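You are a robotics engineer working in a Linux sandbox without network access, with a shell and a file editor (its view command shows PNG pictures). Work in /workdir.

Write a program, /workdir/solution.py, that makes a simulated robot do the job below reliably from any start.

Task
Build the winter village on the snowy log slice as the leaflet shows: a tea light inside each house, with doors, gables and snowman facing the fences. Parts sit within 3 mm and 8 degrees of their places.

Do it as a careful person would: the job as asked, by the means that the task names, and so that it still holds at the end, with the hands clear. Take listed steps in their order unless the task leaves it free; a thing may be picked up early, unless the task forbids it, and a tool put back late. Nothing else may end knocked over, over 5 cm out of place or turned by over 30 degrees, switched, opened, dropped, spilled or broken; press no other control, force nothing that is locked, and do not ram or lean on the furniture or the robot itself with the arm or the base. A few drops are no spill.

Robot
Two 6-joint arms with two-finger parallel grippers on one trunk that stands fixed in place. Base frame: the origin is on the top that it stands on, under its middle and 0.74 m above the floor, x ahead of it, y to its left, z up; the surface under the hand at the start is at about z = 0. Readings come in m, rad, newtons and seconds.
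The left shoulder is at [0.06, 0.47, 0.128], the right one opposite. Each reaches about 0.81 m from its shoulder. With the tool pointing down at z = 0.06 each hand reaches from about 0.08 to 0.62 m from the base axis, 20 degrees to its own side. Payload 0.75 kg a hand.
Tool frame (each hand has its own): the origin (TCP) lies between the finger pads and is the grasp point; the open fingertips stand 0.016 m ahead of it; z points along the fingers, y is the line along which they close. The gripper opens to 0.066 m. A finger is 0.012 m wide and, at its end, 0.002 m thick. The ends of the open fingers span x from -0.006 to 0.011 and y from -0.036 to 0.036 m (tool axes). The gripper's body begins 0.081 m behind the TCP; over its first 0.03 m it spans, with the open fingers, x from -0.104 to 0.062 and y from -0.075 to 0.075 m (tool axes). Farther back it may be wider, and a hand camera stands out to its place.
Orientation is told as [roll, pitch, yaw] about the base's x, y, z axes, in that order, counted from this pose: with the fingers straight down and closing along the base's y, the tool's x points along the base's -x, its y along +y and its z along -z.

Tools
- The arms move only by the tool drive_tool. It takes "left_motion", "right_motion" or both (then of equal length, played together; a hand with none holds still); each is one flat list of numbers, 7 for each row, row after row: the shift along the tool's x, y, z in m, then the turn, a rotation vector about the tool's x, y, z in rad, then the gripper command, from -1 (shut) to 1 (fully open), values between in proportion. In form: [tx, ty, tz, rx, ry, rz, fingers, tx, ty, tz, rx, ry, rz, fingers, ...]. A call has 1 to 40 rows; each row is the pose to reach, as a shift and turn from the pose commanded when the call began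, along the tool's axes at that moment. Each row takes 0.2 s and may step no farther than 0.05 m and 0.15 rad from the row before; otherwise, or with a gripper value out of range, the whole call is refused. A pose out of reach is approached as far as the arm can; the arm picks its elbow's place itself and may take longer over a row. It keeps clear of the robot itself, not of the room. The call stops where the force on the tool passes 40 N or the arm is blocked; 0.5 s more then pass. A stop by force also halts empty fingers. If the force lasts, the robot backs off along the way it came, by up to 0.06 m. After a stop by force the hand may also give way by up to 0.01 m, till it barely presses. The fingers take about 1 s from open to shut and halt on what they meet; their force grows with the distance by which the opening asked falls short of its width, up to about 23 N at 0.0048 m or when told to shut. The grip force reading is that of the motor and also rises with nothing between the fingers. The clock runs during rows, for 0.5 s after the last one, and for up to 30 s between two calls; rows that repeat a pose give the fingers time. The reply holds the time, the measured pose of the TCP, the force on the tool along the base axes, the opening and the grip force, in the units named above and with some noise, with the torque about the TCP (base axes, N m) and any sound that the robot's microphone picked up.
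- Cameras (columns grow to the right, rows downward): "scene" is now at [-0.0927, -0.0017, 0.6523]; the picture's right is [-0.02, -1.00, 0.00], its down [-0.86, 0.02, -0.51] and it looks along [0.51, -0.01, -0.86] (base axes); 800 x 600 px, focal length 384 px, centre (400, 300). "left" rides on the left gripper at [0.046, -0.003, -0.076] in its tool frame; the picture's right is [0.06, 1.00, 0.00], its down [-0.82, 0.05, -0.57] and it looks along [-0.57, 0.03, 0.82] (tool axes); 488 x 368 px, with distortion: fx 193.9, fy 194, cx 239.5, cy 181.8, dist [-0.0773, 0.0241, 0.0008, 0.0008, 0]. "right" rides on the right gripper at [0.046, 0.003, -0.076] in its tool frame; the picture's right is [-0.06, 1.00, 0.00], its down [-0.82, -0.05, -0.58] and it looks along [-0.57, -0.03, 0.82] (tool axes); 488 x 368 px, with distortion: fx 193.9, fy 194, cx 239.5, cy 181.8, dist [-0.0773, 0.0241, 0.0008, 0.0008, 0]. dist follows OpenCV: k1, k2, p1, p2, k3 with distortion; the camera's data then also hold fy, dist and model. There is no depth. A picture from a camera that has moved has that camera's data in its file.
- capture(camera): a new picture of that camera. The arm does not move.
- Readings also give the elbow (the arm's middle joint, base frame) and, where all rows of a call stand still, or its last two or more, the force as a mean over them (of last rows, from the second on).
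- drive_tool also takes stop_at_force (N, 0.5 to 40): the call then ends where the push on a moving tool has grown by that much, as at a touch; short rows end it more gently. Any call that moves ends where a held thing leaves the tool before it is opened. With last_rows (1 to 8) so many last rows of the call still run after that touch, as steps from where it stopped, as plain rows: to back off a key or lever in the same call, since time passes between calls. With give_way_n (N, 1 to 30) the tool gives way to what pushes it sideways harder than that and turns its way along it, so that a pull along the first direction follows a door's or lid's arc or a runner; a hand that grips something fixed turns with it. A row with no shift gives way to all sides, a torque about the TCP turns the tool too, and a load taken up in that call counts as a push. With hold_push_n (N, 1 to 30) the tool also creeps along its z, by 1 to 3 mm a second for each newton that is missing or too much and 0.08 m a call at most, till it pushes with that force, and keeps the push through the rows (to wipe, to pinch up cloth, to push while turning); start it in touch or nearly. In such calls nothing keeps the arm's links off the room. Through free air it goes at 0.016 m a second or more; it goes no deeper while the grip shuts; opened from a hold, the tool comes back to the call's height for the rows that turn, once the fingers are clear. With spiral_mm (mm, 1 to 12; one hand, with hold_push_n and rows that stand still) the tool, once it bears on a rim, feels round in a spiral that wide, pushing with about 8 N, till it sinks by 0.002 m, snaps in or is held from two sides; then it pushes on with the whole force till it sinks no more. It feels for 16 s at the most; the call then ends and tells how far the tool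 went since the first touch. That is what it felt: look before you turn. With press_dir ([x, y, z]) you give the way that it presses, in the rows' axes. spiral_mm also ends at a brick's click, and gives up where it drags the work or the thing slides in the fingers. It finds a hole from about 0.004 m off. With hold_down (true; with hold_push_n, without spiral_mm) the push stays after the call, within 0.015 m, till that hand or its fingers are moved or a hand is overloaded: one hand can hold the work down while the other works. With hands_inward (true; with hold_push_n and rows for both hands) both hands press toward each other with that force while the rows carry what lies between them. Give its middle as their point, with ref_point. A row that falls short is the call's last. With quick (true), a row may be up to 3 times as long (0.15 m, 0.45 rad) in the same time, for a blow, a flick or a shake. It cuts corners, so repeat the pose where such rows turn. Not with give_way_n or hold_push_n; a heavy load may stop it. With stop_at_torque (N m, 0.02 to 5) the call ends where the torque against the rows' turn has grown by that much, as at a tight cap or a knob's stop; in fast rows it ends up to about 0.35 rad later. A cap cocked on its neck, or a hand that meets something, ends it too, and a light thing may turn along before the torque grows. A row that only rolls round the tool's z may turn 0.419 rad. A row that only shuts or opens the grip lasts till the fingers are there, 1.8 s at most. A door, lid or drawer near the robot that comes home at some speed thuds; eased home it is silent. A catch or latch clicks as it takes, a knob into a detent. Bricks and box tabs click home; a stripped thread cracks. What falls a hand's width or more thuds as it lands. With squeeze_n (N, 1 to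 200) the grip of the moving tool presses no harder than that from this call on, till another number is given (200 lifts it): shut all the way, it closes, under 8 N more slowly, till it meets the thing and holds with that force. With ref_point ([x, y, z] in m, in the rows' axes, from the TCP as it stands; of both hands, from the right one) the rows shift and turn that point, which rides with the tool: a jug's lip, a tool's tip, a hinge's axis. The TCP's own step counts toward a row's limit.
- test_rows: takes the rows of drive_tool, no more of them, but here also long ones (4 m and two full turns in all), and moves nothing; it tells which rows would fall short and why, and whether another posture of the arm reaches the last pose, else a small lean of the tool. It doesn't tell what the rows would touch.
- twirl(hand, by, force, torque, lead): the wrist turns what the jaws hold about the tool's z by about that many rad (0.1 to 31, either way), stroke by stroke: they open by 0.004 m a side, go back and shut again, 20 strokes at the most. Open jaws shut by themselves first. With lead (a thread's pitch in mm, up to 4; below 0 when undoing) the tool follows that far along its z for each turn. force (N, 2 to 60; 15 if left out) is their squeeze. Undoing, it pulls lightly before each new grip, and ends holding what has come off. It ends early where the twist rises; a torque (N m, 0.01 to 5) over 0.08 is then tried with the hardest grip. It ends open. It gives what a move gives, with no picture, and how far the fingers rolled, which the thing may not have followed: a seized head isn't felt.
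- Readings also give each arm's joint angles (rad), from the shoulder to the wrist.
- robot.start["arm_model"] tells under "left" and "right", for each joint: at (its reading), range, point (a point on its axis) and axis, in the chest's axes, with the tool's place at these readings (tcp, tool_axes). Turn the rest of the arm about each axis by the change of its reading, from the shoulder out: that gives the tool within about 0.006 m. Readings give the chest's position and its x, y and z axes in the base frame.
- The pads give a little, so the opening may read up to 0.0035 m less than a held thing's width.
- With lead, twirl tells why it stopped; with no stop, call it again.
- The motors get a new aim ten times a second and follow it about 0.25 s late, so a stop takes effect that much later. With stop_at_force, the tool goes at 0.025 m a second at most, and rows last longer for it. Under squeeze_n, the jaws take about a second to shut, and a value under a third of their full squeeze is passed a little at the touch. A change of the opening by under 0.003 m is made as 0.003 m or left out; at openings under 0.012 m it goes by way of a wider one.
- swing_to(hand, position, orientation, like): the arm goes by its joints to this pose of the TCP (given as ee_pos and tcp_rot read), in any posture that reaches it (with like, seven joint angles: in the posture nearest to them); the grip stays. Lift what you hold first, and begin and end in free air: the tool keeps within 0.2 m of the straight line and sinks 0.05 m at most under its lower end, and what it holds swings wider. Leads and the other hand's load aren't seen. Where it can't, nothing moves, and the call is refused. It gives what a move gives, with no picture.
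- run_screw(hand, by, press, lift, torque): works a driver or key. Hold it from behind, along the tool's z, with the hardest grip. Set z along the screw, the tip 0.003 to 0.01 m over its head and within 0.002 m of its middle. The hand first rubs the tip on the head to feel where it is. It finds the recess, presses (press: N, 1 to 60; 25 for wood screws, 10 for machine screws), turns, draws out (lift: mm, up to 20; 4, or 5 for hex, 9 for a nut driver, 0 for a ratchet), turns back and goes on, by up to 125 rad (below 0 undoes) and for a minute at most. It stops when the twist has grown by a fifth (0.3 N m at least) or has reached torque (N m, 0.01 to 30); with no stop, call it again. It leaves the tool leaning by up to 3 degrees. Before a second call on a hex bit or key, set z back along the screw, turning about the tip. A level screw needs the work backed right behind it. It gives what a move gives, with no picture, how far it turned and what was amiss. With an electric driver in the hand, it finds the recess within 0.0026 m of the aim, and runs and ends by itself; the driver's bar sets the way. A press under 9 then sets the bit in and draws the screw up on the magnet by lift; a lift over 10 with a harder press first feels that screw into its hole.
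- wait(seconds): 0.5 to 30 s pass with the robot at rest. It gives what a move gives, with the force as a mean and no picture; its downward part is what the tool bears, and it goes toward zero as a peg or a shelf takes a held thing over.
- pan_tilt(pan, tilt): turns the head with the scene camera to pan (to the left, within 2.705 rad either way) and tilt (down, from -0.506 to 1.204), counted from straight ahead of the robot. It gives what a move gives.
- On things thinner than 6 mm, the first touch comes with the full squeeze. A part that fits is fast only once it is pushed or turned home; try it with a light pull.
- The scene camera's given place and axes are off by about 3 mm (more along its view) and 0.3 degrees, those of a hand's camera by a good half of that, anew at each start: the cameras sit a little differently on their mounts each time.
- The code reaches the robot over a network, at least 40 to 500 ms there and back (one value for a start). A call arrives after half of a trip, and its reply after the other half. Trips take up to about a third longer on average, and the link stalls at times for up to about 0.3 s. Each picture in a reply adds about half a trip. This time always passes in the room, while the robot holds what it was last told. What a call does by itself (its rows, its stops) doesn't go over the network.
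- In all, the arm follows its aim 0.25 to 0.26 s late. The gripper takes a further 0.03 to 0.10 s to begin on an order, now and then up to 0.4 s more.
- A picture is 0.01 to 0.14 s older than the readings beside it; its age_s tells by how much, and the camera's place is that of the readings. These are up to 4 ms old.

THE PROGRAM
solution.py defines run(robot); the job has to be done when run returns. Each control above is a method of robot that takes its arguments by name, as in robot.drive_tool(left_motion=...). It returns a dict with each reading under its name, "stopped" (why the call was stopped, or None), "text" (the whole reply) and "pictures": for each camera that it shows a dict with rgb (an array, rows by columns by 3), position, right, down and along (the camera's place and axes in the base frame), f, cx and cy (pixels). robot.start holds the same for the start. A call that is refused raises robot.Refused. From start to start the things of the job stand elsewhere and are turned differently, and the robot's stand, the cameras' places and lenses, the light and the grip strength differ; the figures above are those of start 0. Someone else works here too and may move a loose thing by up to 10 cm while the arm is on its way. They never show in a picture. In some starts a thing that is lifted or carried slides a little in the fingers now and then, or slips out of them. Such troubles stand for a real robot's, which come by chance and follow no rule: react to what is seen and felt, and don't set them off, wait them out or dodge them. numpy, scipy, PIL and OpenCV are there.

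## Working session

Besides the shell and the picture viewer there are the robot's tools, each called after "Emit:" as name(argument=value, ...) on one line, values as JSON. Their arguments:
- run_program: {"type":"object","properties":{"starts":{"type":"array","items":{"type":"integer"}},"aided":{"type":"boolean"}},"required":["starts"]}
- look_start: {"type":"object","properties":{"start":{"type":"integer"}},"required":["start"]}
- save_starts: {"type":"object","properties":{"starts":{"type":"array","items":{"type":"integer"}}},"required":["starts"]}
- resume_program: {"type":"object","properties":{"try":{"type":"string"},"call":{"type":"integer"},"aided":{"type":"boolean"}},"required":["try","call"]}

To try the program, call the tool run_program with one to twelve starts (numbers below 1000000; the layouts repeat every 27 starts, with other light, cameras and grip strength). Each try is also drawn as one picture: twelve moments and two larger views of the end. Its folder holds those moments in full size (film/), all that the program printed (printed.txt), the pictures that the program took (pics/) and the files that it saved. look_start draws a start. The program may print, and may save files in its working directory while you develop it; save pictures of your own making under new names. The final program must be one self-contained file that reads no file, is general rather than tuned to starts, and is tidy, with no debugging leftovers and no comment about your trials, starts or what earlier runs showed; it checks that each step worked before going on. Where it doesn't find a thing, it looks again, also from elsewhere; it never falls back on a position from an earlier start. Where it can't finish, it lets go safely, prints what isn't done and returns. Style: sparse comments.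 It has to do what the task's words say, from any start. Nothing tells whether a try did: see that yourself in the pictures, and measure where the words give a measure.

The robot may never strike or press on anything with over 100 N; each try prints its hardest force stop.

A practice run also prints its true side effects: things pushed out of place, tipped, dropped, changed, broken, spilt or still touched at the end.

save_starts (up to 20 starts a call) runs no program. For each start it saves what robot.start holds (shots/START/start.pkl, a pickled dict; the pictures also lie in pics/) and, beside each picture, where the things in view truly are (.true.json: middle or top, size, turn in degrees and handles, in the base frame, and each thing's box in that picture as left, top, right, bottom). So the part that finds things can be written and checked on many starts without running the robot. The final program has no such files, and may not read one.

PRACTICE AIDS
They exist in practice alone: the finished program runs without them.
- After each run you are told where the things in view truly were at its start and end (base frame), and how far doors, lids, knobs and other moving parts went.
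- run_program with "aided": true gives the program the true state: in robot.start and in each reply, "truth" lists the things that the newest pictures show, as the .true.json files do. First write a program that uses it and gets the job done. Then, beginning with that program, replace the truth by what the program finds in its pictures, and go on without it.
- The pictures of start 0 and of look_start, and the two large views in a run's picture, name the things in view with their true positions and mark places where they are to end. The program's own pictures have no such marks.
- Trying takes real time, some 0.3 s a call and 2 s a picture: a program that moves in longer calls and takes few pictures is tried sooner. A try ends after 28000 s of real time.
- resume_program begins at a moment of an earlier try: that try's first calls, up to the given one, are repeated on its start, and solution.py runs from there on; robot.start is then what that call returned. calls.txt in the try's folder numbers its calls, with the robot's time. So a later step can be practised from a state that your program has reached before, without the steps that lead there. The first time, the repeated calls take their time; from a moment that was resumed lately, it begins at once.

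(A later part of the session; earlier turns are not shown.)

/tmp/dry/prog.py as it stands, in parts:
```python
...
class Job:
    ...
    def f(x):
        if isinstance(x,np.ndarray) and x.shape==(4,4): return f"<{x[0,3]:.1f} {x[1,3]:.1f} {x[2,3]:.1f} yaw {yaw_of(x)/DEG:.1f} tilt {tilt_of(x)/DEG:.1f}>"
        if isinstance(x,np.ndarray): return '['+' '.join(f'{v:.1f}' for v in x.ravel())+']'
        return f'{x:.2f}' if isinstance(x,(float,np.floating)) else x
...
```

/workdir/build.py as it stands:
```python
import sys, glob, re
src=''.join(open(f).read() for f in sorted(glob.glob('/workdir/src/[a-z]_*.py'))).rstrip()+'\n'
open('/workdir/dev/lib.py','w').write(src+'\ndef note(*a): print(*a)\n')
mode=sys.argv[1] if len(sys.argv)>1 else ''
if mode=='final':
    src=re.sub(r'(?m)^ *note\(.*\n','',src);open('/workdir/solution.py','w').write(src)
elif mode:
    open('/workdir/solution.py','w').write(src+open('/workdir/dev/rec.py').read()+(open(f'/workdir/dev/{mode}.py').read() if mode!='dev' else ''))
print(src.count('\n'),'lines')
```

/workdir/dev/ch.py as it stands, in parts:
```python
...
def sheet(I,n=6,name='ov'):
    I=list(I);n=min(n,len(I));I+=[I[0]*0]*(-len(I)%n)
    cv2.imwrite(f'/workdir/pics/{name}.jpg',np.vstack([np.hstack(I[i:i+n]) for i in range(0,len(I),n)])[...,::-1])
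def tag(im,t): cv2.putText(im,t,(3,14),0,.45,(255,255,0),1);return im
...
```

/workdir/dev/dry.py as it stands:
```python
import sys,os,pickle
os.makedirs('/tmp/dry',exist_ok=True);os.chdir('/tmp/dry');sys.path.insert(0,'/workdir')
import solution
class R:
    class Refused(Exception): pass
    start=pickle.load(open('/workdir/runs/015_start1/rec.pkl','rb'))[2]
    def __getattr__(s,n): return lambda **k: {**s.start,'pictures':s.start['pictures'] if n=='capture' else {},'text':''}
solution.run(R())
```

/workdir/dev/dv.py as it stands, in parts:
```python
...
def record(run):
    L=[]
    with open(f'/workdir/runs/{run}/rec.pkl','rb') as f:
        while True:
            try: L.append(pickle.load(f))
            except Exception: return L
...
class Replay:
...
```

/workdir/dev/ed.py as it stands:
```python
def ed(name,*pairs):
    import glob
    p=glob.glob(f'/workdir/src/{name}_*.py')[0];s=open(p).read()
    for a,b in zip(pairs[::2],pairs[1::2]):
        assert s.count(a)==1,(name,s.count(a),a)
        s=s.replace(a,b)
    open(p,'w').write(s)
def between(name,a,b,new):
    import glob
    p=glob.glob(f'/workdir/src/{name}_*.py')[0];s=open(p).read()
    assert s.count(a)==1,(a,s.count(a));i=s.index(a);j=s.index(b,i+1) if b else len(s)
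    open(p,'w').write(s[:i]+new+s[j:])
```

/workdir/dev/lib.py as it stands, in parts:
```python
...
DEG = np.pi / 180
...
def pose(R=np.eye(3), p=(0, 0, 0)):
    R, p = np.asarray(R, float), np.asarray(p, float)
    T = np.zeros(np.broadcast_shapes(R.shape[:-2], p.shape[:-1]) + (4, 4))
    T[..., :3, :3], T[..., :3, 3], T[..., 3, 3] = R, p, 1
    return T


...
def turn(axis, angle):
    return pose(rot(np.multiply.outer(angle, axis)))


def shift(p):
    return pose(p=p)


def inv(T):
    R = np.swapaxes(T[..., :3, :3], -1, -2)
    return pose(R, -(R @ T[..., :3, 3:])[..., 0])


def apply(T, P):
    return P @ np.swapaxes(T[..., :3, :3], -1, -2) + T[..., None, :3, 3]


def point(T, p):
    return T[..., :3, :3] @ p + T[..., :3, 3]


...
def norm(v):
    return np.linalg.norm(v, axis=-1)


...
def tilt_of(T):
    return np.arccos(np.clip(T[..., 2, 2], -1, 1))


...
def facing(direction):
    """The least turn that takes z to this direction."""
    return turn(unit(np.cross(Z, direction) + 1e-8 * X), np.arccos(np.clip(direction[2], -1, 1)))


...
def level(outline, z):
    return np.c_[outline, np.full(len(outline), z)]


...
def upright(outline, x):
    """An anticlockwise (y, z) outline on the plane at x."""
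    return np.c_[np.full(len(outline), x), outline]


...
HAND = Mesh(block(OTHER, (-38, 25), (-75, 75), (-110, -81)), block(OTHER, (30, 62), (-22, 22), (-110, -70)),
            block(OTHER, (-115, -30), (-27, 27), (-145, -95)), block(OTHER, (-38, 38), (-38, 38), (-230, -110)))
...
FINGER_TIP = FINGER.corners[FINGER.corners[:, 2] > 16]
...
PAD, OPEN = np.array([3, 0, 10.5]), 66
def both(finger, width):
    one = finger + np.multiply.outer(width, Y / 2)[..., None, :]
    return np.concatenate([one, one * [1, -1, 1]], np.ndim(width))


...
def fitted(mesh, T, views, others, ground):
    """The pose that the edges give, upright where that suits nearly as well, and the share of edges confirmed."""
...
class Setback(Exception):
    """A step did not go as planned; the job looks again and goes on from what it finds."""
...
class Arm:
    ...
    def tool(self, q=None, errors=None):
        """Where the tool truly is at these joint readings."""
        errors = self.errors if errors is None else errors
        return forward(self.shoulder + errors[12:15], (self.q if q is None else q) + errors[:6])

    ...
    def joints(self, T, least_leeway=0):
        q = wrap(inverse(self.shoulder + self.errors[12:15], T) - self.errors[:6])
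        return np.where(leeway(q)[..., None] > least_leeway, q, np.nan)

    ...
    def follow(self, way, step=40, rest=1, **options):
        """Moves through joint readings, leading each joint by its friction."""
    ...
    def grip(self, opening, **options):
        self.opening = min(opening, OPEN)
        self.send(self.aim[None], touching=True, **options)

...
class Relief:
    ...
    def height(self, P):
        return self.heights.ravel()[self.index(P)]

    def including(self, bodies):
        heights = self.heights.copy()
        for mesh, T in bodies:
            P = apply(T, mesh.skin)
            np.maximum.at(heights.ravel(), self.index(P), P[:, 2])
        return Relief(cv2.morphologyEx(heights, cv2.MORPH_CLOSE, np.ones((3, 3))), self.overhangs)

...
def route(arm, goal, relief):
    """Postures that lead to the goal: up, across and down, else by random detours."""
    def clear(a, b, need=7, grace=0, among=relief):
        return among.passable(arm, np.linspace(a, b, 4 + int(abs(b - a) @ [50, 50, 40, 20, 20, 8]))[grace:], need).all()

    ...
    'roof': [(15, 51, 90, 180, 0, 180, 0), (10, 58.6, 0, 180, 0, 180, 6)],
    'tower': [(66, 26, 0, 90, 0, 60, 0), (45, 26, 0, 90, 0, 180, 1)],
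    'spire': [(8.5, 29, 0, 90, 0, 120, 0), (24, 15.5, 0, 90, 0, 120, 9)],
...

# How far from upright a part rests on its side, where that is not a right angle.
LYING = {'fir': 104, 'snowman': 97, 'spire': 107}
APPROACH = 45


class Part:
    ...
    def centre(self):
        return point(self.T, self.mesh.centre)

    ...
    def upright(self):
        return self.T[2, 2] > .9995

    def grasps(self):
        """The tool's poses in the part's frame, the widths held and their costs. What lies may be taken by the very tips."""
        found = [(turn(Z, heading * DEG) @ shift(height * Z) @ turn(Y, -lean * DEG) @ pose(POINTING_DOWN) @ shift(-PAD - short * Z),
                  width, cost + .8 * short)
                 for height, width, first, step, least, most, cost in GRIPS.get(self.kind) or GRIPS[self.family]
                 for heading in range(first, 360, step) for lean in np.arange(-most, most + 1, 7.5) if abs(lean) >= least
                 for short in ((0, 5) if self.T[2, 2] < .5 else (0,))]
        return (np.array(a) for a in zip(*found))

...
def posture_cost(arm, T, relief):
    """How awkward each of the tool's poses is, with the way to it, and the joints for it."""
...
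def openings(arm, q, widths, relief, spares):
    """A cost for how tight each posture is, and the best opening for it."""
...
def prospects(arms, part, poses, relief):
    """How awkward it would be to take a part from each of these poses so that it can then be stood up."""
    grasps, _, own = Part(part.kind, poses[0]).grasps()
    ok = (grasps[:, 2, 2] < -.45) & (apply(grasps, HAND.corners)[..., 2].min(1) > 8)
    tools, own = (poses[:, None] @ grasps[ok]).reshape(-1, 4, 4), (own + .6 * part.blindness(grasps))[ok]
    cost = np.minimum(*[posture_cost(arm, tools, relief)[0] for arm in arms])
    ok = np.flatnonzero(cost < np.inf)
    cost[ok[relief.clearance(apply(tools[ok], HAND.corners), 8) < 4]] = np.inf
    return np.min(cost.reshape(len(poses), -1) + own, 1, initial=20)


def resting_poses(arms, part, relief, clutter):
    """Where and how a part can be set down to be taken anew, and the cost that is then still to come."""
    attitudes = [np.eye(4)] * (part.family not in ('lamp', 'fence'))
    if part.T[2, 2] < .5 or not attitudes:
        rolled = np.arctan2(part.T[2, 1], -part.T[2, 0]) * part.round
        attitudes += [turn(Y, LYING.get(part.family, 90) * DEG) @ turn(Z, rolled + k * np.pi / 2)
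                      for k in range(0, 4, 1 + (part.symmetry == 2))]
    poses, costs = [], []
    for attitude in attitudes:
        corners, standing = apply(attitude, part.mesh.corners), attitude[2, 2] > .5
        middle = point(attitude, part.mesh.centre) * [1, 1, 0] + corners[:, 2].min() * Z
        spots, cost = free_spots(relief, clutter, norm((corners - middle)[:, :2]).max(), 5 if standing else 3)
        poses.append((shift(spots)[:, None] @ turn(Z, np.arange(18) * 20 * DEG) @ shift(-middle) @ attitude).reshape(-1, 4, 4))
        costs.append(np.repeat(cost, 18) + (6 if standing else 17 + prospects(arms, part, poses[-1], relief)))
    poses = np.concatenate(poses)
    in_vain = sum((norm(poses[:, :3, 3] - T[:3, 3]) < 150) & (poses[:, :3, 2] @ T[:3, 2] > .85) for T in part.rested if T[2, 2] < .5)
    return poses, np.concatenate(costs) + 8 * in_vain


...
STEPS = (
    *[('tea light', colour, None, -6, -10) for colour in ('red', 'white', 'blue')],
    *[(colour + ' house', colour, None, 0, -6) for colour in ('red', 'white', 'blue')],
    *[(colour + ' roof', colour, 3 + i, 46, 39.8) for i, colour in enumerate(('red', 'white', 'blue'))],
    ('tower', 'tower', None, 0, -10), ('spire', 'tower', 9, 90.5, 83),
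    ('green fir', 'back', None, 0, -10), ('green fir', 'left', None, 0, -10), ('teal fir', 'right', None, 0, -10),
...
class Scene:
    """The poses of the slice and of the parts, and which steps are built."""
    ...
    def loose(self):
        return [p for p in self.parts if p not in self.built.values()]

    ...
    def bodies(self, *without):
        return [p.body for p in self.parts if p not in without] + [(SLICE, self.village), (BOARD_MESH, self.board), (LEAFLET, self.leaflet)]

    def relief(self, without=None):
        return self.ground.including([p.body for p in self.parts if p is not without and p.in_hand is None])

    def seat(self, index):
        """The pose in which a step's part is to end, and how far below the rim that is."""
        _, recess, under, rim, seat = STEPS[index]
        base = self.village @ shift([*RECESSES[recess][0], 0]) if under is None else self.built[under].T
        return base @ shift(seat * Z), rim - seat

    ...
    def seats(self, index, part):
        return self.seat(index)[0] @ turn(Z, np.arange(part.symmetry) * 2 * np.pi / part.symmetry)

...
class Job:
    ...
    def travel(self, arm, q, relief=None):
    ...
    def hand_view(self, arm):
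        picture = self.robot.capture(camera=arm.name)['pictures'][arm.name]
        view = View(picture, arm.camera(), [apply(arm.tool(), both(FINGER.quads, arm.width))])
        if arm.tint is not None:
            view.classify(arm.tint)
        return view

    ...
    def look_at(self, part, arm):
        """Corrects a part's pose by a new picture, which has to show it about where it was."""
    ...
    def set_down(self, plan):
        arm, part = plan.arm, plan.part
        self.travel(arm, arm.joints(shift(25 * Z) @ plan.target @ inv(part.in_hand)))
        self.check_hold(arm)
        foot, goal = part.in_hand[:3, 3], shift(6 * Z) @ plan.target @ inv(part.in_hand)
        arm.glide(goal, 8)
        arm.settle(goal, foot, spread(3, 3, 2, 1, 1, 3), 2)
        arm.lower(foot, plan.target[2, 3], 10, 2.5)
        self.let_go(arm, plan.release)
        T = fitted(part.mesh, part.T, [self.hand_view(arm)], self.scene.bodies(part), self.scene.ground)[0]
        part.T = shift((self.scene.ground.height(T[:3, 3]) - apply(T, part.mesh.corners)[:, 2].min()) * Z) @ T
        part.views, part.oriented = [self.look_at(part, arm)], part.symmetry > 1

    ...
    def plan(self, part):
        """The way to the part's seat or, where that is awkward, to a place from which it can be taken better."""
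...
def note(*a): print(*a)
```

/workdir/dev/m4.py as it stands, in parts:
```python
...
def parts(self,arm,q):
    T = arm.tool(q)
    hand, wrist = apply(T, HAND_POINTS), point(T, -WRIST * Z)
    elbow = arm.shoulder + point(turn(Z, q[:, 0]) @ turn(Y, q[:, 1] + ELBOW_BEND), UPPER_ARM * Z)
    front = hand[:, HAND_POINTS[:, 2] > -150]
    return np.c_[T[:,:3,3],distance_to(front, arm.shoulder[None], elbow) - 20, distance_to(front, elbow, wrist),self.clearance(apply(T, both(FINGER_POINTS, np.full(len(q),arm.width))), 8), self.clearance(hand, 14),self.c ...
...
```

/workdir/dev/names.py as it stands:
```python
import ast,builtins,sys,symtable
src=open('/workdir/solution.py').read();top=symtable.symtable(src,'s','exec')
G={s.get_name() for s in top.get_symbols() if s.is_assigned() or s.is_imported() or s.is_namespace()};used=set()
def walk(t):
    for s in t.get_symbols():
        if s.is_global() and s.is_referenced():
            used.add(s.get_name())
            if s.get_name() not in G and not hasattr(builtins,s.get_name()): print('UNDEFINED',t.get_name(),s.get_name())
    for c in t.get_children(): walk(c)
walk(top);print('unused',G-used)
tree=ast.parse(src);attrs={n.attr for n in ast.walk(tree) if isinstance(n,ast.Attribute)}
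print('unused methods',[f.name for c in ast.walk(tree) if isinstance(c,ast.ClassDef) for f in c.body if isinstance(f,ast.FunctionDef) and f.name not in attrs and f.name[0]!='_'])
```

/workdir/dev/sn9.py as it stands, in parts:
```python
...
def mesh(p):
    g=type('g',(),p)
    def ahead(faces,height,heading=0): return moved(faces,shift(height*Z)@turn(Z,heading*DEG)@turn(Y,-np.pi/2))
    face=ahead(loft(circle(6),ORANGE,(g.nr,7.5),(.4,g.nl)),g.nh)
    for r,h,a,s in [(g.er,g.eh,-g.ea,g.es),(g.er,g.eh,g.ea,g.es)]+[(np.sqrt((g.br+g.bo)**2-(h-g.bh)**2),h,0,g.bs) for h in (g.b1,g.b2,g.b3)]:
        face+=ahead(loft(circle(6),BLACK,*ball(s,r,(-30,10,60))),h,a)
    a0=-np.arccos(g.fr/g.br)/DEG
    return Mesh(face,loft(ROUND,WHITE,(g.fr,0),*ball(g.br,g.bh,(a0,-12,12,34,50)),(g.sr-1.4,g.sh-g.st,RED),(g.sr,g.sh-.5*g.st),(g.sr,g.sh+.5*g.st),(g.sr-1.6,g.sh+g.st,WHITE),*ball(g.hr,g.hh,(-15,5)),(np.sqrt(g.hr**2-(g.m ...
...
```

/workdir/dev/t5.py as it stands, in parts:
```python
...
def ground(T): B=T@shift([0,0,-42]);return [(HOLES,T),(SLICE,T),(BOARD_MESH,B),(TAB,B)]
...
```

```bash
cd /workdir; cat > dev/p10.py <<'E'
from ch import *
import sys
lib.note=lambda *a:None
j=Job(Replay('015_start1'));rg=np.random.default_rng(int(sys.argv[1]));N=int(sys.argv[2]);only=sys.argv[3:]
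runs=sorted(f.split('/')[-1][:-4] for f in glob.glob('/workdir/cache/found/*.pkl'))
A=[(2,Y,90),(2,Y,132.5),(5,Y,90),(5,Y,180),(8,Y,90),(8,X,132.7),(9,Y,90),(10,Y,107),(10,Y,90),(12,Y,106),(12,Y,68),(13,Y,110),(13,Y,77),(14,Y,88),(15,Y,97),(15,Y,82),(16,Y,90),(17,Y,90)]
for i,ax,ang in A:
    if only and str(i) not in only: continue
    out=[];t=time.time()
    for rep in range(N):
        rg=np.random.default_rng([int(sys.argv[1]),i,int(ang),rep]);s=Scene();s.parts=[Part(k,T) for k,T in pickle.load(open(f'/workdir/cache/found/{rg.choice(runs)}.pkl','rb'))];j.scene=s;j.detours.clear()
        try:
            for k in range(i+1):
                p=[p for p in s.loose() if p.kind==STEPS[k][0]][0]
                if k<i: p.T=s.seat(k)[0];s.built[k]=p
        except IndexError: continue
        rel=s.relief(p);home=p.centre
        for tr in range(999):
            att=turn(Z,rg.uniform(0,7))@turn(ax,ang*DEG)@turn(Z,rg.uniform(0,7) if p.round else rg.integers(4)*np.pi/2*(1+(p.symmetry==2)))
            u=rg.uniform(0,1);c=(home*u+(1-u)*s.seat(i)[0][:3,3]+rg.normal(0,60,3))*[1,1,0];T=shift(c-point(att,p.mesh.centre))@att;P=apply(T,p.mesh.skin);h=rel.height(P)
            if np.ptp(h)<1 and h[0]<45: break
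        p.T=shift((h[0]-P[:,2].min())*Z)@T;p.step=i;w=''
        for n in range(7):
            p.oriented=p.symmetry>1 or p.T[2,2]>.7 or p.family=='house'
            pl=j.plan(p)
            if not pl.arm: w+=f'FAIL{p.centre.round()}';break
            if pl.final: w+=f'F{pl.cost:.0f}';break
            T=pl.target;p.rested.append(T);j.detours[i]+=1;w+='u' if T[2,2]>.99 else 't' if T[2,2]>.5 else 's'
            if T[2,2]>.5: T=shift(T[:3,3]*[1,1,0]+s.ground.height(T[:3,3])*Z)@inv(facing(T[:3,2]))@pose(T[:3,:3])
            p.T=T
        else: w+='LOOP'
        out.append(w)
    print(STEPS[i][0],ang,*out,f'{time.time()-t:.0f}s',flush=True)
E
time dev/two p10.py 6 | sort
```

```text
blue house 180 sF11 sF8 suF5 suF7 sF10 sF11 5s
blue house 180 suF5 sF10 sF10 suF5 suF5 suF5 5s
blue house 90 F6 uF5 uF3 F13 F9 F12 3s
blue house 90 uF5 F10 uF5 F7 F6 suF7 3s
blue roof 132.7 FAIL[ 267. -347.   25.] FAIL[ 387. -232.   25.] FAIL[ 339. -358.   25.] FAIL[ 264. -179.   25.] FAIL[ 258. -298.   25.] FAIL[ 230. -184.   25.] 2s
blue roof 132.7 FAIL[ 329. -370.   25.] FAIL[ 290. -480.   13.] FAIL[ 348. -363.   25.] FAIL[ 262. -298.   25.] FAIL[ 373. -296.   25.] FAIL[ 254. -297.   25.] 2s
blue roof 90 F15 F16 F16 F15 F15 F19 2s
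blue roof 90 F16 F15 F17 F15 F15 sF15 2s
fence 90 FAIL[259. -37.  44.] sssssssLOOP sssssssLOOP sssssssLOOP sssssssLOOP FAIL[201. -76.  14.] 5s
fence 90 sssssssLOOP sssssssLOOP sssssssLOOP FAIL[271.  -6.  44.] FAIL[ 244. -158.   14.] sssssssLOOP 5s
fence 90 sssssssLOOP sssssssLOOP sssssssLOOP sssssssLOOP FAIL[113.  24.   2.] sssssssLOOP 6s
fence 90 sssssssLOOP sssssssLOOP sssssssLOOP sssssssLOOP sssssssLOOP sssssssLOOP 7s
green fir 106 F11 uF4 F13 F7 sF7 F11 6s
green fir 106 sF7 F11 sF7 F6 F12 F7 6s
green fir 68 F4 F4 F4 F4 F5 F5 2s
green fir 68 F4 F5 F4 F4 F5 F4 2s
lamp 88 F8 F11 F14 F14 F22 F11 5s
lamp 88 sF9 sF11 F15 F10 FAIL[281. -88.  50.] sF10 8s
snowman 82 suF4 uF4 uF4 uF4 uF5 uF4 9s
snowman 82 uF4 uF4 uF4 uF4 uF4 uF4 8s
snowman 97 uF4 uF4 suF4 suF4 uF4 uF4 9s
snowman 97 uF4 uF4 uF4 suF4 suF4 uF4 9s
spire 107 F15 ssF10 F9 sF9 sF9 ssF10 3s
spire 107 sF9 sF9 sF9 sF9 sF9 F9 3s
spire 90 F10 F8 F10 F8 F11 F14 2s
spire 90 sF10 F7 F9 F9 F8 sF9 2s
tea light 132.5 FAIL[357. 174.  25.] sF8 sF7 sF7 sF7 sF8 8s
tea light 132.5 sF7 sF7 sF7 sF7 sF7 sF7 8s
tea light 90 F7 F7 F10 F7 uF4 F7 4s
tea light 90 F7 uF4 F13 F8 F7 F16 5s
teal fir 110 F24 sF7 F23 uF4 sF7 F7 7s
teal fir 110 F8 sF8 sF7 sF8 sF7 uF4 8s
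teal fir 77 F17 F5 F5 F7 F8 F5 3s
teal fir 77 F6 F7 F7 uF4 sF7 sF7 5s
tower 90 F7 sF7 FAIL[331. -37.  55.] FAIL[358. -40.  55.] F6 sF7 2s
tower 90 sF7 sF7 F6 uF4 sF7 FAIL[359. -47.  55.] 3s
real	1m30.023s
user	2m48.828s
sys	0m4.538s
```

```bash
cd /workdir; grep -B1 "left the tool\|slipped" runs/0{18,19,2}*/log.txt | grep -v "Setback\|^--" | cut -c1-150; cat > /tmp/q.py <<'E'
from ch import *
for run,n in (('025_start146',307),('025_start115',289)):
    L=record(run);m,k,r,_=L[n];print(r['text'][:700]);print(np.reshape(k['right_motion'],(-1,7))[:8].round(3)*1000)
E
dev/py /tmp/q.py
```

```text
runs/018_start3/log.txt-[376] PLAN 10 spire 1.82 True right 29.60 43.60 <447.4 -192.7 53.8 yaw 94.5 tilt 6.7> <396.7 -39.8 134.9 yaw 89.2 tilt 6.3>
runs/018_start3/log.txt-[425] PLAN 10 spire 1.85 True right 29.60 43.60 <443.2 -197.1 54.7 yaw 3.8 tilt 6.9> <397.1 -43.2 132.8 yaw 0.0 tilt 6.9>
runs/019_start9/log.txt-[239] PLAN 5 blue house 3.45 True left 48.30 62.30 <404.9 306.8 78.8 yaw -86.5 tilt 30.3> <347.0 -86.9 76.8 yaw 90.0 tilt 29.7
runs/022_start94/log.txt-[306] PLAN 7 white roof 2.69 True right 51.40 65.40 <389.5 -270.0 63.7 yaw 94.3 tilt 14.4> <388.0 11.3 102.3 yaw 89.3 tilt 14
runs/023_start103/log.txt-[191] PLAN 5 blue house 3.50 True left 48.30 62.30 <330.8 368.8 82.4 yaw -3.1 tilt 29.0> <346.7 -90.3 81.7 yaw -89.8 tilt 28
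runs/023_start103/log.txt-[526] village [329.5 0.6 43.4 0.0 0.2 -0.2] 0.75
runs/023_start105/log.txt-[566] PLAN 15 snowman 2.51 True right 25.80 39.80 <168.8 -184.1 70.7 yaw 21.6 tilt 7.1> <309.3 22.1 66.6 yaw 14.9 tilt 7.2>
runs/023_start105/log.txt-[679] PLAN 16 fence 2.15 True right 56.30 66.00 <209.9 -346.5 69.8 yaw 0.5 tilt 14.6> <257.2 47.8 64.4 yaw 0.3 tilt 15.3>
runs/023_start107/log.txt-[555] PLAN 15 snowman 2.10 True right 26.00 40.00 <128.2 -231.1 58.9 yaw -17.0 tilt 14.9> <308.4 21.9 67.9 yaw 0.5 tilt 15.3
runs/024_start119/log.txt-[253] PLAN 7 white roof 2.86 True right 51.20 65.20 <417.9 -265.4 61.8 yaw 79.6 tilt 14.2> <387.8 13.1 101.5 yaw 89.9 tilt 1
runs/025_start115/log.txt-[288] PLAN 8 blue roof 1.51 True right 51.40 65.40 <285.2 -422.8 57.5 yaw -70.1 tilt 20.5> <347.2 -91.0 101.5 yaw 90.5 tilt 
runs/025_start146/log.txt-[306] PLAN 8 blue roof 1.53 True right 51.20 65.20 <307.9 -397.1 63.9 yaw 66.4 tilt 0.4> <346.4 -92.0 101.9 yaw 89.7 tilt 0.
time_s: 515.3
left_ee_pos: [0.2976, 0.4321, 0.2162]
left_tcp_rot: [0.0, 0.01, -0.068]
left_wrist_force: [-0.6, 0.6, -0.5]
left_mean force: [-0.45, 0.05, -0.72]
left_torque: [0.0, -0.03, -0.04]
left_grip_width: 0.0623
left_grip_force: 0.0
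left_joint angles: [0.157, -0.382, 0.0, 1.997, 0.0, 1.539, 0.089]
left_elbow: [0.0041, 0.479, 0.4291]
right_ee_pos: [0.3253, -0.3642, 0.1796]
right_tcp_rot: [0.031, -0.021, 1.154]
right_wrist_force: [0.2, 0.2, 0.3]
right_mean force: [0.59, 0.36, 0.13]
right_torque: [-0.03, -0.08, -0.02]
right_grip_width: 0.0
right_grip_force: 10.3
right_joint angles: [0.354, -0.222, 0.0, 1.974, 0.037, 1.398, -0.808]
right_elbow: [0.053, -0.4729, 0.4339]
right joints allow a 
[[    0.     0.     0.     0.     0.     0. -1000.]
 [    0.     0.     0.     0.     0.     0. -1000.]
 [    0.     0.     0.     0.     0.     0. -1000.]
 [    0.     0.     0.     0.     0.     0. -1000.]
 [    0.     0.     0.     0.     0.     0. -1000.]]
time_s: 461.8
left_ee_pos: [0.3004, 0.4336, 0.2147]
left_tcp_rot: [0.051, -0.016, -0.009]
left_wrist_force: [-0.3, -0.7, -0.3]
left_mean force: [-0.35, 0.04, -0.47]
left_torque: [-0.01, -0.05, 0.0]
left_grip_width: 0.0623
left_grip_force: 0.0
left_joint angles: [0.194, -0.386, 0.0, 2.004, -0.052, 1.518, 0.187]
left_elbow: [0.0031, 0.481, 0.428]
right_ee_pos: [0.2731, -0.4258, 0.1651]
right_tcp_rot: [0.101, 0.361, -1.241]
right_wrist_force: [-0.3, -0.5, -0.5]
right_mean force: [-0.29, -0.05, -0.63]
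right_torque: [-0.02, -0.05, -0.04]
right_grip_width: 0.0
right_grip_force: 1.2
right_joint angles: [-0.133, -0.433, 0.0, 2.255, 0.374, 1.403, 1.047]
right_elbow: [-0.0109, -0.4601, 0.4248]
right j
[[    0.     0.     0.     0.     0.     0. -1000.]
 [    0.     0.     0.     0.     0.     0. -1000.]
 [    0.     0.     0.     0.     0.     0. -1000.]
 [    0.     0.     0.     0.     0.     0. -1000.]
 [    0.     0.     0.     0.     0.     0. -1000.]]
```

```bash
cd /workdir; cat > /tmp/e.py <<'E'
from ed import *
ed('f','''@ shift(-PAD - short * Z),
                  width, cost + .8 * short)
''','''@ shift(-PAD - spot),
                  width, cost + abs(spot) @ [1, 0, .8])
''','''                 for short in ((0, 5) if self.T[2, 2] < .5 else (0,))]''','''                 for spot in (PAD_SPOTS if self.T[2, 2] < .5 else PAD_SPOTS[:1])]''',
'''APPROACH = 45
''','''PAD_SPOTS, APPROACH = np.array([(0, 0, 0), (0, 0, 5), (-4, 0, 5), (4, 0, 5)]), 45
''',
'''                      for k in range(0, 4, 1 + (part.symmetry == 2))]
''','''                      for k in range(0, 4, 1 + (part.symmetry == 2))]
        if part.family in ('roof', 'light'):
            attitudes += [turn(Y, tipped * DEG) @ turn(Z, rolled + k * np.pi / 2) for k in range(4) for tipped in (27, 42)]
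''','''(6 if standing else 17''','''(6 + 12 * tilt_of(attitude) if standing else 17''',
'''and the cost that is then still to come."""''','''and the cost that is then still to come.
    A squat part may be let go tipped, since it rocks back onto its base."""''')
between('h',"        T = fitted(part.mesh, part.T, [self.hand_view(arm)]","        part.views, part.oriented = [self.look_at(part, arm)]",'''        if .5 < plan.target[2, 2] < .99:
            part.T = ground.resting(part.mesh, part.T @ facing(part.T[2, :3]))
        part.T = ground.resting(part.mesh, fitted(*part.body, [self.hand_view(arm)], self.scene.bodies(part), ground)[0])
''')
ed('h','''        arm, part = plan.arm, plan.part
        self.travel(arm, arm.joints(shift(25''','''        arm, part, ground = plan.arm, plan.part, self.scene.ground
        self.travel(arm, arm.joints(shift(25''')
ed('e','''    def including(self''','''    def resting(self, mesh, T):
        return shift((self.height(T[:3, 3]) - apply(T, mesh.corners)[:, 2].min()) * Z) @ T

    def including(self''')
E
dev/py /tmp/e.py; python build.py; time dev/two p10.py 6 2 8 16 17 9 | sort
```

```text
2003 lines
blue roof 132.7 FAIL[ 267. -347.   25.] tF3 tF3 tF3 tF3 tF3 4s
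blue roof 132.7 tF3 tF3 tF3 tF3 tF3 tF3 4s
blue roof 90 F15 F16 F16 F15 F15 F19 3s
blue roof 90 F16 F15 F17 F15 F15 tF3 3s
fence 90 F20 sssF23 sssF25 FAIL[271.  -6.  44.] FAIL[ 244. -158.   14.] ssssF23 5s
fence 90 sssF23 sssF23 F23 sssF23 sssF23 F23 5s
fence 90 sssF23 sssF23 sssF23 sssF23 sssF23 sF22 6s
fence 90 ssssF23 sssF23 F23 sF22 sF22 sssF25 5s
tea light 132.5 FAIL[357. 174.  25.] tF4 tF3 tF4 tF4 tF3 15s
tea light 132.5 tF4 tF4 tF4 tF4 sF7 tF3 15s
tea light 90 F7 F7 F10 F7 uF4 F7 7s
tea light 90 F7 uF4 F13 F8 F7 F16 9s
tower 90 F7 uF4 FAIL[331. -37.  55.] FAIL[358. -40.  55.] F6 sF7 4s
tower 90 sF7 F19 F6 uF4 sF7 FAIL[359. -47.  55.] 4s
real	0m44.726s
user	1m25.761s
sys	0m1.286s
```

```bash
cd /workdir; cat > /tmp/q.py <<'E'
from ch import *
lib.note=lambda *a:None
j=Job(Replay('015_start1'));s=Scene();j.scene=s
for i in range(16): p=Part(STEPS[i][0],s.seat(i)[0]);s.parts.append(p);s.built[i]=p
p=Part('fence',shift([200,-300,14])@turn(Y,np.pi/2));G,W,C=p.grasps();ok=(W>50)&(C>7.9)&(G[:,2,2]<-.4)&(G[:,2,2]>-.9)&(G[:,1,1]>0);G,W=G[ok],W[ok]
lean=np.arctan2(-G[:,2,0],-G[:,2,2])/DEG;print(lean);print(apply(G,HAND.corners)[...,2].min(1))
rel=s.relief()
for i in (16,17):
  for seat in s.seats(i,p):
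    for a in j.arms:
        c,q=posture_cost(a,seat@G,rel);print(i,a.name,c.round(0),openings(a,q,W,rel,(6,9))[0].round(0))
for k in (1,-1):
    T=turn(Y,k*np.pi/2)@G;print(T[:,2,2],apply(T,both(FINGER_TIP,W))[...,2].min(1)+2,apply(T,HAND.corners)[...,2].min(1)+2,sep='\n')
E
dev/py /tmp/q.py | sed 's/  */ /g'
```

```text
[-60. -60. -52.5 -52.5 -45. -45. -37.5 -37.5 -30. -30. 30. 30. 37.5 37.5 45. 45. 52.5 52.5 60. 60. ]
[-22.48 -29.41 -2.17 -8.52 18.53 12.87 39.27 34.4 59.7 55.7 63.55 67.55 50.48 55.35 36.91 42.57 23.07 29.41 9.19 16.12]
16 left [4. 4. 2. 2. 1. 1. 1. 1. 0. 0. 1. 1. 1. 1. 1. 1. 1. 1. 2. 2.] [inf inf inf inf inf inf inf inf inf inf 2. 2. 2. 2. inf inf inf inf inf inf]
16 right [inf inf inf inf inf inf inf inf inf inf 1. 1. 1. 1. 1. 1. 1. 1. 2. 2.] [inf inf inf inf inf inf inf inf inf inf 2. 2. 2. 2. inf inf inf inf inf inf]
16 left [ 2. inf 1. inf 1. 1. 1. 1. 1. 1. 1. 1. 1. 1. 1. 1. 2. 2. 4. 4.] [inf inf inf inf inf inf 2. 2. 2. 2. inf inf inf inf inf inf inf inf inf inf]
16 right [ 2. inf 1. inf 1. 1. 1. 1. 1. 1. inf inf inf inf inf inf inf inf inf inf] [inf inf inf inf inf inf 2. 2. 2. 2. inf inf inf inf inf inf inf inf inf inf]
17 left [inf inf inf inf inf inf inf inf inf inf 1. 1. 1. 1. 1. 1. 1. 1. 2. 2.] [inf inf inf inf inf inf inf inf inf inf 2. 2. 2. 2. inf inf inf inf inf inf]
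17 right [4. 4. 2. 2. 1. 1. 1. 1. 0. 0. 1. 1. 1. 1. 1. 1. 1. 1. 2. 2.] [inf inf inf inf inf inf inf inf inf inf 2. 2. 2. 2. inf inf inf inf inf inf]
17 left [ 2. inf 1. inf 1. 1. 1. 1. 1. 1. inf inf inf inf inf inf inf inf inf inf] [inf inf inf inf inf inf 2. 2. 2. 2. inf inf inf inf inf inf inf inf inf inf]
17 right [ 2. inf 1. inf 1. 1. 1. 1. 1. 1. 1. 1. 1. 1. 1. 1. 2. 2. 4. 4.] [inf inf inf inf inf inf 2. 2. 2. 2. inf 6. inf inf inf inf inf inf inf inf]
[ 0.87 0.87 0.79 0.79 0.71 0.71 0.61 0.61 0.5 0.5 -0.5 -0.5 -0.61 -0.61 -0.71 -0.71 -0.79 -0.79 -0.87 -0.87]
[ 2.37 -1.63 2.18 -2.69 2. -3.66 1.82 -4.53 1.63 -5.29 0.63 -6.29 0.6 -5.75 0.59 -5.07 0.6 -4.27 0.63 -3.37]
[-229.11 -233.11 -215.29 -220.16 -197.76 -203.41 -186.15 -192.5 -176.98 -183.91 -41.48 -48.41 -21.17 -27.52 -0.47 -6.13 20.27 15.4 40.7 36.7 ]
[-0.87 -0.87 -0.79 -0.79 -0.71 -0.71 -0.61 -0.61 -0.5 -0.5 0.5 0.5 0.61 0.61 0.71 0.71 0.79 0.79 0.87 0.87]
[-3.37 0.63 -4.27 0.6 -5.07 0.59 -5.75 0.6 -6.29 0.63 -5.29 1.63 -4.53 1.82 -3.66 2. -2.69 2.18 -1.63 2.37]
[ 44.55 48.55 31.48 36.35 17.91 23.57 4.07 10.41 -9.81 -2.88 -154.52 -147.6 -178.39 -172.04 -199.17 -193.52 -216.51 -211.64 -230.11 -226.11]
```

```bash
cd /workdir; cat > /tmp/e.py <<'E'
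from ed import *
ed('f','''    grasps, _, own = Part(part.kind, poses[0]).grasps()
    ok = (grasps[:, 2, 2] < -.45) & (apply(grasps, HAND.corners)[..., 2].min(1) > 8)
''','''    grasps, widths, own = Part(part.kind, poses[0]).grasps()
    tips, floor = apply(poses[0] @ grasps, both(FINGER_TIP, widths)), apply(poses[0], part.mesh.corners)[:, 2].min()
    ok = (grasps[:, 2, 2] < (-.75 if part.family == 'fence' else -.45)) & (tips[..., 2].min(1) > floor + .5)
    ok &= apply(grasps, HAND.corners)[..., 2].min(1) > 8
''')
E
dev/py /tmp/e.py; python build.py; sed -i "s/if not pl.arm: w+=/if not pl.arm: pickle.dump((i,[(q.kind,q.T) for q in s.parts],s.parts.index(p),{k:s.parts.index(q) for k,q in s.built.items()}),open(f'\/tmp\/fail_{i}_{int(ang)}_{sys.argv[1]}_{rep}.pk','wb'));w+=/" dev/p10.py; rm -f /tmp/fail_*; time dev/two p10.py 12 | sort | sed 's/FAIL\[[^]]*\]/FAIL/g'
cat > dev/p11.py <<'E'
from ch import *
I=[]
for f in sorted(glob.glob('/tmp/fail_*')):
    i,P,me,B=pickle.load(open(f,'rb'));s=Scene();s.parts=[Part(*a) for a in P];p=s.parts[me];r=s.relief(p)
    g=level(np.mgrid[100:-100:-1,100:-100:-1].reshape(2,-1).T,0)+p.centre*[1,1,0]
    h=r.height(g).reshape(200,200);h2=s.relief().height(g).reshape(200,200);im=np.repeat(np.clip(h*1.8+30,0,255)[...,None],3,2);im[h2>h+.5]=np.c_[np.clip(h2*2+100,0,255)[h2>h+.5],np.zeros(((h2>h+.5).sum(),2))]
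    I.append(tag(im.astype(np.uint8),f[10:-3]))
sheet(I,8)
E
dev/py p11.py
```

```text
2005 lines
blue house 180 sF11 sF8 suF5 suF7 sF10 sF11 suF5 suF7 sF8 sF7 suF5 suF7 14s
blue house 180 suF5 sF10 sF10 suF5 suF5 suF5 suF7 sF11 sF10 sF11 suF7 suF5 14s
blue house 90 F6 uF5 uF3 F13 F9 F12 uF5 uF5 uF5 uF8 uF5 F8 7s
blue house 90 uF5 F10 uF5 F7 F6 suF7 uF5 F7 uF5 suF7 sF10 uF7 8s
blue roof 132.7 FAIL tF3 tF3 tF3 tF3 tF3 tF3 tF3 FAIL tF3 FAIL tF3 6s
blue roof 132.7 tF3 tF3 tF3 tF3 tF3 tF3 tF3 tF3 tF3 tF3 tF3 tF3 6s
blue roof 90 F15 F16 F16 F15 F15 F19 F16 F15 F16 F16 tF3 F26 5s
blue roof 90 F16 F15 F17 F15 F15 tF3 F18 F16 F15 tF3 tF3 F15 5s
fence 90 F20 sF22 sF22 FAIL FAIL sF22 sF22 sF22 F23 sF22 FAIL sF22 5s
fence 90 sF22 sF22 F23 sF22 sF22 F23 sF22 sF22 F23 sF22 F23 F23 5s
fence 90 sF22 sF22 F23 sF22 sF22 sF22 F23 sF22 F23 FAIL sF22 sF22 6s
fence 90 sF22 sF22 sF22 sF22 sF22 sF22 sF22 F25 sF22 F23 sF22 sF22 6s
green fir 106 F11 uF4 F13 F7 sF7 F11 F11 F11 F11 F9 F9 uF4 20s
green fir 106 sF7 F11 sF7 F6 F12 F7 F11 F23 F11 F11 F23 sF7 22s
green fir 68 F4 F4 F4 F4 F5 F5 F4 F4 F4 F5 F5 F6 6s
green fir 68 F4 F5 F4 F4 F5 F4 F4 F4 F6 F4 F5 F6 6s
lamp 88 F8 F11 F14 F14 F19 F11 F25 sF10 F12 sF10 F15 F15 17s
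lamp 88 sF9 sF11 F15 F10 sF9 sF10 F7 F9 F10 sF10 F13 sF10 20s
snowman 82 suF4 uF4 uF4 uF4 uF5 uF4 uF4 uF5 suF4 uF4 uF4 uF4 27s
snowman 82 uF4 uF4 uF4 uF4 uF4 uF4 uF4 uF4 uF4 uF4 uF5 suF4 26s
snowman 97 uF4 uF4 suF4 suF4 uF4 uF4 suF4 uF4 uF4 uF4 uF4 uF4 26s
snowman 97 uF4 uF4 uF4 suF5 suF4 uF4 suF4 suF4 uF5 uF4 uF4 suF4 29s
spire 107 F15 sF17 F9 sF9 sF9 sF17 F9 sF17 ssF9 F10 F14 F19 8s
spire 107 sF9 sF9 sF9 sF9 sF9 F9 sF9 FAIL sF9 F9 sF9 sF9 8s
spire 90 F10 F8 F10 F8 F11 F14 F8 F18 F8 F13 sF9 sF9 6s
spire 90 sF10 F7 F9 F9 F8 F21 F10 F28 F9 F9 sF9 FAIL 5s
tea light 132.5 FAIL tF4 tF3 tF4 tF4 tF3 tF4 tF4 tF3 sF7 tF4 tF4 27s
tea light 132.5 tF4 tF4 tF4 tF4 sF7 tF3 tF4 tF4 tF4 tF4 tF4 tF4 27s
tea light 90 F7 F7 F10 F7 uF4 F7 F8 F9 F6 F7 F8 F22 11s
tea light 90 F7 uF4 F13 F8 F7 F16 F6 F7 F6 F9 uF4 F10 14s
teal fir 110 F8 sF8 sF7 sF8 sF7 uF4 F15 sF8 uF4 sF7 sF7 uF4 27s
teal fir 110 uF4 sF7 F23 uF4 sF7 F7 uF4 sF7 uF4 F8 sF7 sF7 25s
teal fir 77 F17 F5 F5 F7 F8 F5 F5 F5 F5 F7 F6 F12 9s
teal fir 77 F6 F7 F7 uF4 sF7 sF7 F8 F6 F5 F7 F9 uF4 15s
tower 90 F7 uF4 FAIL FAIL F6 sF7 sF7 uF4 uF3 FAIL F9 F7 6s
tower 90 sF7 F19 F6 uF4 sF7 FAIL F7 uF4 sF7 sF11 F9 FAIL 8s
real	4m3.743s
user	7m54.276s
sys	0m4.034s
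```

View /workdir/pics/ov.jpg

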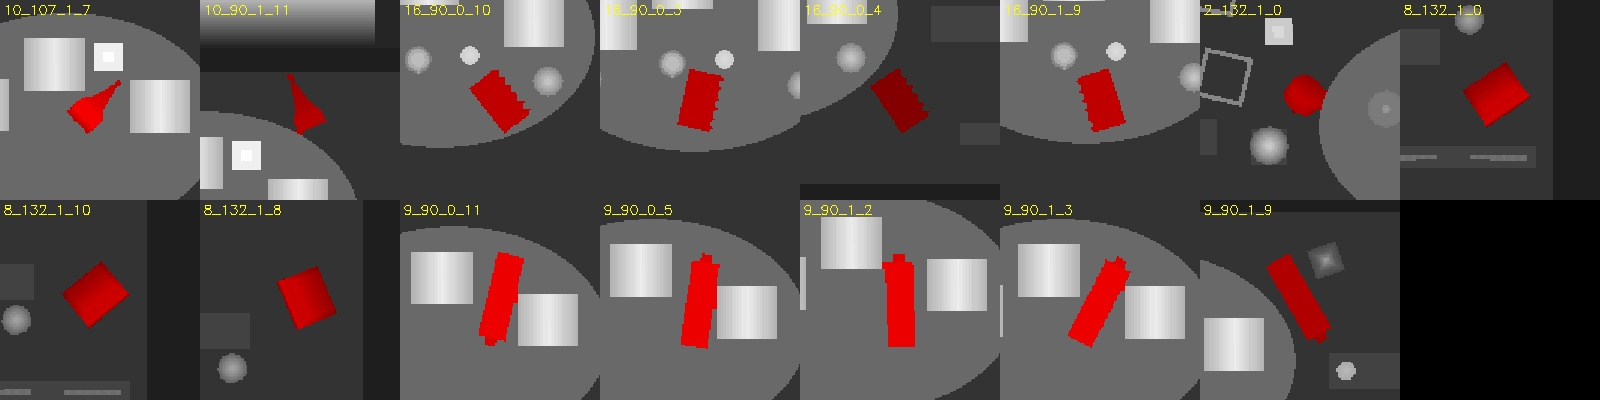

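```bash
cd /workdir; for i in 4 5 6 7; do echo "== x$i"; cat dev/x$i.py; done; cat dev/rec.py
```

```text
== x4
_LIMIT=900
def _main(robot):
    import pickle
    out=[]
    arm=Arm(robot,'left');other=Arm(robot,'right')
    other.follow([other.joints(shift([300,-430,220])@pose(POINTING_DOWN))])
    kinds={'A':[-20,0],'B':[20,0],'C':[-13,0],'D':[14,-10,7,-4,0],'E':[-35,0],'F':[-20,-20,0],'G':[-20,-10,0],'H':[20,20,0],'I':[-16,-16,16,16,0]}
    for lean in (0,30):
        q0=arm.joints(shift([340,60,130])@turn(Z,-60*DEG)@turn(Y,-lean*DEG)@pose(POINTING_DOWN))
        arm.follow([q0]);a0=arm.aim.copy();m=np.array([.5,0,1,1,1,1])
        for rep in range(8):
            for k,seq in kinds.items():
                a=a0+RANDOM.uniform(-.004,.004,6)*m
                arm.send(a+np.array(seq)[:,None]*m/1000,touching=True);q1=arm.q
                out.append((lean,k,a,q1))
    pickle.dump(out,open('out.pkl','wb'))
== x5
_LIMIT=900
def _main(robot):
    import pickle
    out=[];arm=Arm(robot,'left');arm.opening=50
    arm.follow([arm.joints(shift([230,330,200])@turn(Z,-40*DEG)@pose(POINTING_DOWN))]);t=_time.time()
    for n in range(3000):
        r,az,z=RANDOM.uniform(115,200),RANDOM.uniform(-85,10)*DEG,RANDOM.uniform(18,45)
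        T=shift([60+r*np.cos(az),470+r*np.sin(az),z])@turn(Z,RANDOM.uniform(-3.14,3.14))@turn(Y,RANDOM.uniform(-45,45)*DEG)@pose(POINTING_DOWN)
        q=arm.joints(T)
        if not np.isfinite(q).all(): continue
        C=forward(arm.shoulder,arm.aim)
        rows=[np.r_[twist(inv(C)@P)*[.001,.001,.001,1,1,1],2*50/66-1] for P in (T,)]
        try: rep=robot.test_rows(left_motion=np.ravel(rows).tolist())
        except robot.Refused as e: rep={'text':'REF '+str(e)}
        out.append((T,q,rep['text']))
        if len(out)<4: print(rep)
        if len(out)>=500 or _time.time()-t>300: break
    pickle.dump(out,open('out.pkl','wb'))
== x6

_LIMIT=1500
OVERHANGS=((OVERHANGS[0][0],(10,290,154)),OVERHANGS[1])
def _main(robot):
    j=Job(robot)
    for arm in j.arms: j.park(arm)
    j.head_view()
    high=j.scene.relief().flooded()
    for arm in j.arms:
        arm.tint=np.ones(3)/3**.5
        j.tour(arm,high,0);j.park(arm,high)
== x7

PATIENCE=3
_LIMIT=1500
ORDER=[16,17]

import sys as _sys, pickle as _pickle, time as _time, traceback as _tb, shutil as _sh
_LOG=[]
def _draw(v,bodies,others=(),c=None,r=None,n=240,gain=1.25,dots=True):
    """zoomed overlay about body 0"""
    m,T=bodies[0];P=apply(inv(v.T),point(T,m.centre)[None] if c is None else np.array([c],float))[0]
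    uv=v.pixels(P);r=(r or m.radius*1.15)*v.f/max(P[2],20);k=n/2/r
    s=-1 if v.f<300 else 1
    A=np.array([[s*k,0,n/2-s*k*uv[0]],[0,s*k,n/2-s*k*uv[1]]])
    im=np.clip(cv2.warpAffine(v.rgb*(.6+.4*v.free[...,None]),A,(n,n),flags=cv2.INTER_CUBIC)*gain,0,255).astype(np.uint8)
    if dots:
        C=Contour(v,list(bodies),list(others),2)
        if len(C.P):
            w=C.errors(np.eye(4),.8)[3]
            for u,a in zip(C.uv@A[:,:2].T+A[:,2],w): cv2.circle(im,tuple((u*8).astype(int)),7,(0,255,0) if a>.5 else (255,0,255),-1,cv2.LINE_AA,3)
    return im
def note(*a):
    a=list(a)
    for i,x in enumerate(a):
        if isinstance(x,View):
            import os;os.makedirs('ov',exist_ok=True);im=_draw(x,a[i+1],a[i+2],n=260,r=a[i+1][0][0].radius*1.35);cv2.putText(im,f'{len(_LOG)} {a[0]}',(3,14),0,.5,(255,255,0),1)
            cv2.imwrite(f'ov/{len(_LOG):04d}_{a[0]}.jpg',im[...,::-1]);a=a[:i];break
    def f(x):
        if isinstance(x,np.ndarray) and x.shape==(4,4): return f"<{x[0,3]:.1f} {x[1,3]:.1f} {x[2,3]:.1f} yaw {yaw_of(x)/DEG:.1f} tilt {tilt_of(x)/DEG:.1f}>"
        if isinstance(x,np.ndarray): return '['+' '.join(f'{v:.1f}' for v in x.ravel())+']'
        return f'{x:.2f}' if isinstance(x,(float,np.floating)) else x
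    print(f'[{len(_LOG)}]',*map(f,a))
class _Rec:
    def __init__(s,r):
        s._r=r;s.Refused=r.Refused;s.start=r.start;s.f=open('rec.pkl','wb');s.put('start',{},r.start,0)
    def put(s,n,k,r,dt):
        _pickle.dump((n,k,r,dt),s.f);s.f.flush();_LOG.append(dt)
    def __getattr__(s,n):
        def call(**k):
            t=_time.time()
            try: r=getattr(s._r,n)(**k)
            except s._r.Refused as e: s.put(n,k,str(e),0);raise
            s.put(n,k,r,_time.time()-t);return r
        return call
_main=globals().get('run');_LIMIT=4800
def _watch(t0):
    import os,faulthandler
    n,cpu=-1,0
    while True:
        __import__('threading').Event().wait(5)
        if len(_LOG)!=n: n,cpu=len(_LOG),_time.process_time()
        if _time.process_time()-cpu>240 or _time.time()-t0>_LIMIT:
            print('Error WATCHDOG');faulthandler.dump_traceback(_sys.stdout);os._exit(1)
def run(robot):
    out=_sys.stdout;_sys.stdout=open('log.txt','w',buffering=1);np.set_printoptions(precision=2,suppress=True,linewidth=200);t=_time.time()
    import threading;threading.Thread(target=_watch,args=(t,),daemon=True).start()
    try: _sh.copy('/workdir/solution.py','prog.py')
    except Exception: pass
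    try: _main(_Rec(robot))
    except Exception: _tb.print_exc(file=_sys.stdout)
    print('END calls',len(_LOG),'wall',round(_time.time()-t),'in calls',round(sum(_LOG)));_sys.stdout=out
    print(''.join(open('log.txt').readlines()[-2:]))
```

```bash
cd /workdir; grep -ho "stopped in row [0-9]*.*left the tool" runs/0{18,19,2}*/log.txt | cut -c12-20 | tr '\n' ' '; cat > /tmp/e.py <<'E'
from ed import *
between('f',"# How far from upright a part rests","PAD_SPOTS, APPROACH",'''# The leans at which a part may be let go, for an even and an odd quarter turn about its axis. From under 45 degrees it rocks upright.
LEANS = {'light': [(27, 42, 90)] * 2, 'house': [(90,)] * 2, 'roof': [(27, 42, 90), (27, 42, 133)], 'tower': [(90,)] * 2,
         'spire': [(107,)] * 2, 'fir': [(104,)] * 2, 'lamp': [(90,)] * 2, 'snowman': [(97,)] * 2, 'fence': [(90,), ()]}
''')
between('f',"        attitudes += [turn(Y, LYING","    poses, costs = [], []",'''        attitudes += [turn(Y, lean * DEG) @ turn(Z, rolled + k * np.pi / 2) for k in range(4) for lean in LEANS[part.family][k % 2]]
''')
ed('f','''
    A squat part may be let go tipped, since it rocks back onto its base."""''','"""',
'''    ok = (grasps[:, 2, 2] < (-.75 if part.family == 'fence' else -.45)) & (tips[..., 2].min(1) > floor + .5)
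    ok &= apply(grasps, HAND.corners)[..., 2].min(1) > 8
''','''    ok = (grasps[:, 2, 2] < (-.75 if part.family == 'fence' else -.45)) & (apply(grasps, HAND.corners)[..., 2].min(1) > 8)
    ok = (ok | (poses[0, 2, 2] < -.5) & (grasps[:, 2, 2] < .05)) & (tips[..., 2].min(1) > floor + .5)
''',"(45, 26, 0, 90, 0, 180, 1)],","(45, 26, 0, 90, 0, 180, 1), (74, 26, 0, 90, 67, 120, 5), (12, 26, 0, 90, 60, 120, 5)],")
E
dev/py /tmp/e.py; python build.py; rm /tmp/fail_*; dev/two p10.py 12 8 9 | sort | sed 's/FAIL\[[^]]*\]/FAIL/g'
cat > dev/x8.py <<'E'

PATIENCE=4
_LIMIT=7000
_travel,_DROPS=Job.travel,[]
_rg=np.random.default_rng(int(_time.time()*1e3)%2**31+__import__('os').getpid())
_DROPS+=[int(_rg.choice([6,7,8])),int(_rg.choice([16,17]))]+list(_rg.choice([0,1,2,3,4,5,9,9,10,10,11,12,13,14,14,15],2,replace=False))
def _drop(self,arm,q,relief=None):
    if arm.held and arm.held.step in _DROPS and _sys._getframe(1).f_code.co_name=='insert':
        _DROPS.remove(arm.held.step);way=[arm.q]+route(arm,q,self.scene.relief())
        fine=np.concatenate([np.linspace(a,b,20) for a,b in zip(way,way[1:])]);s=np.r_[0,np.cumsum(norm(np.diff(arm.tool(fine)[:,:3,3],axis=0)))]
        n=np.searchsorted(s,s[-1]*_rg.uniform(.2,.75));arm.follow(way[1:1+n//20]+[fine[n]]);note('DROP',arm.held.kind,arm.tool());arm.grip(OPEN);arm.grip(0)
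        raise Setback('still held')
    _travel(self,arm,q,relief)
Job.travel=_drop
_unbuilt=Job.unbuilt
def _skip(self):
    bad={STEPS[i][1] for i in range(18) if self.troubles[i]>=PATIENCE and i not in self.scene.built and not any(a.held for a in self.arms)}
    return [i for i in _unbuilt(self) if STEPS[i][1] not in bad]
Job.unbuilt=_skip
E
python build.py x8 && python dev/names.py; timeout 100 python dev/dry.py | tail -3
```

```text
row 6 (ri row 7 (ri row 5 (le row 10 (r row 9 (le row 4 (le row 6 (ri row 10 (r row 10 (r row 4 (ri row 4 (ri row 6 (ri 2002 lines
blue roof 132.7 stF3 tF3 tF3 tF3 tF3 tF3 tF3 tF3 stF3 tF3 stF3 tF3 10s
blue roof 132.7 tF3 tF3 tF3 tF3 stF3 tF3 stF3 tF3 tF3 stF3 tF3 tF3 10s
blue roof 90 F15 F16 F16 F15 F15 F19 F16 F15 F16 F16 tF3 F26 7s
blue roof 90 F16 F15 F17 F15 F15 tF3 F18 F16 F15 tF3 tF3 F15 7s
tower 90 F7 uF4 sF7 suF3 F6 sF7 sF7 uF4 uF3 sF7 F9 F7 10s
tower 90 sF7 F19 F6 uF4 sF7 sF7 F7 uF4 uF4 uF4 F9 sF8 10s
2002 lines
unused {'run', 'HOLE'}
unused methods []
```

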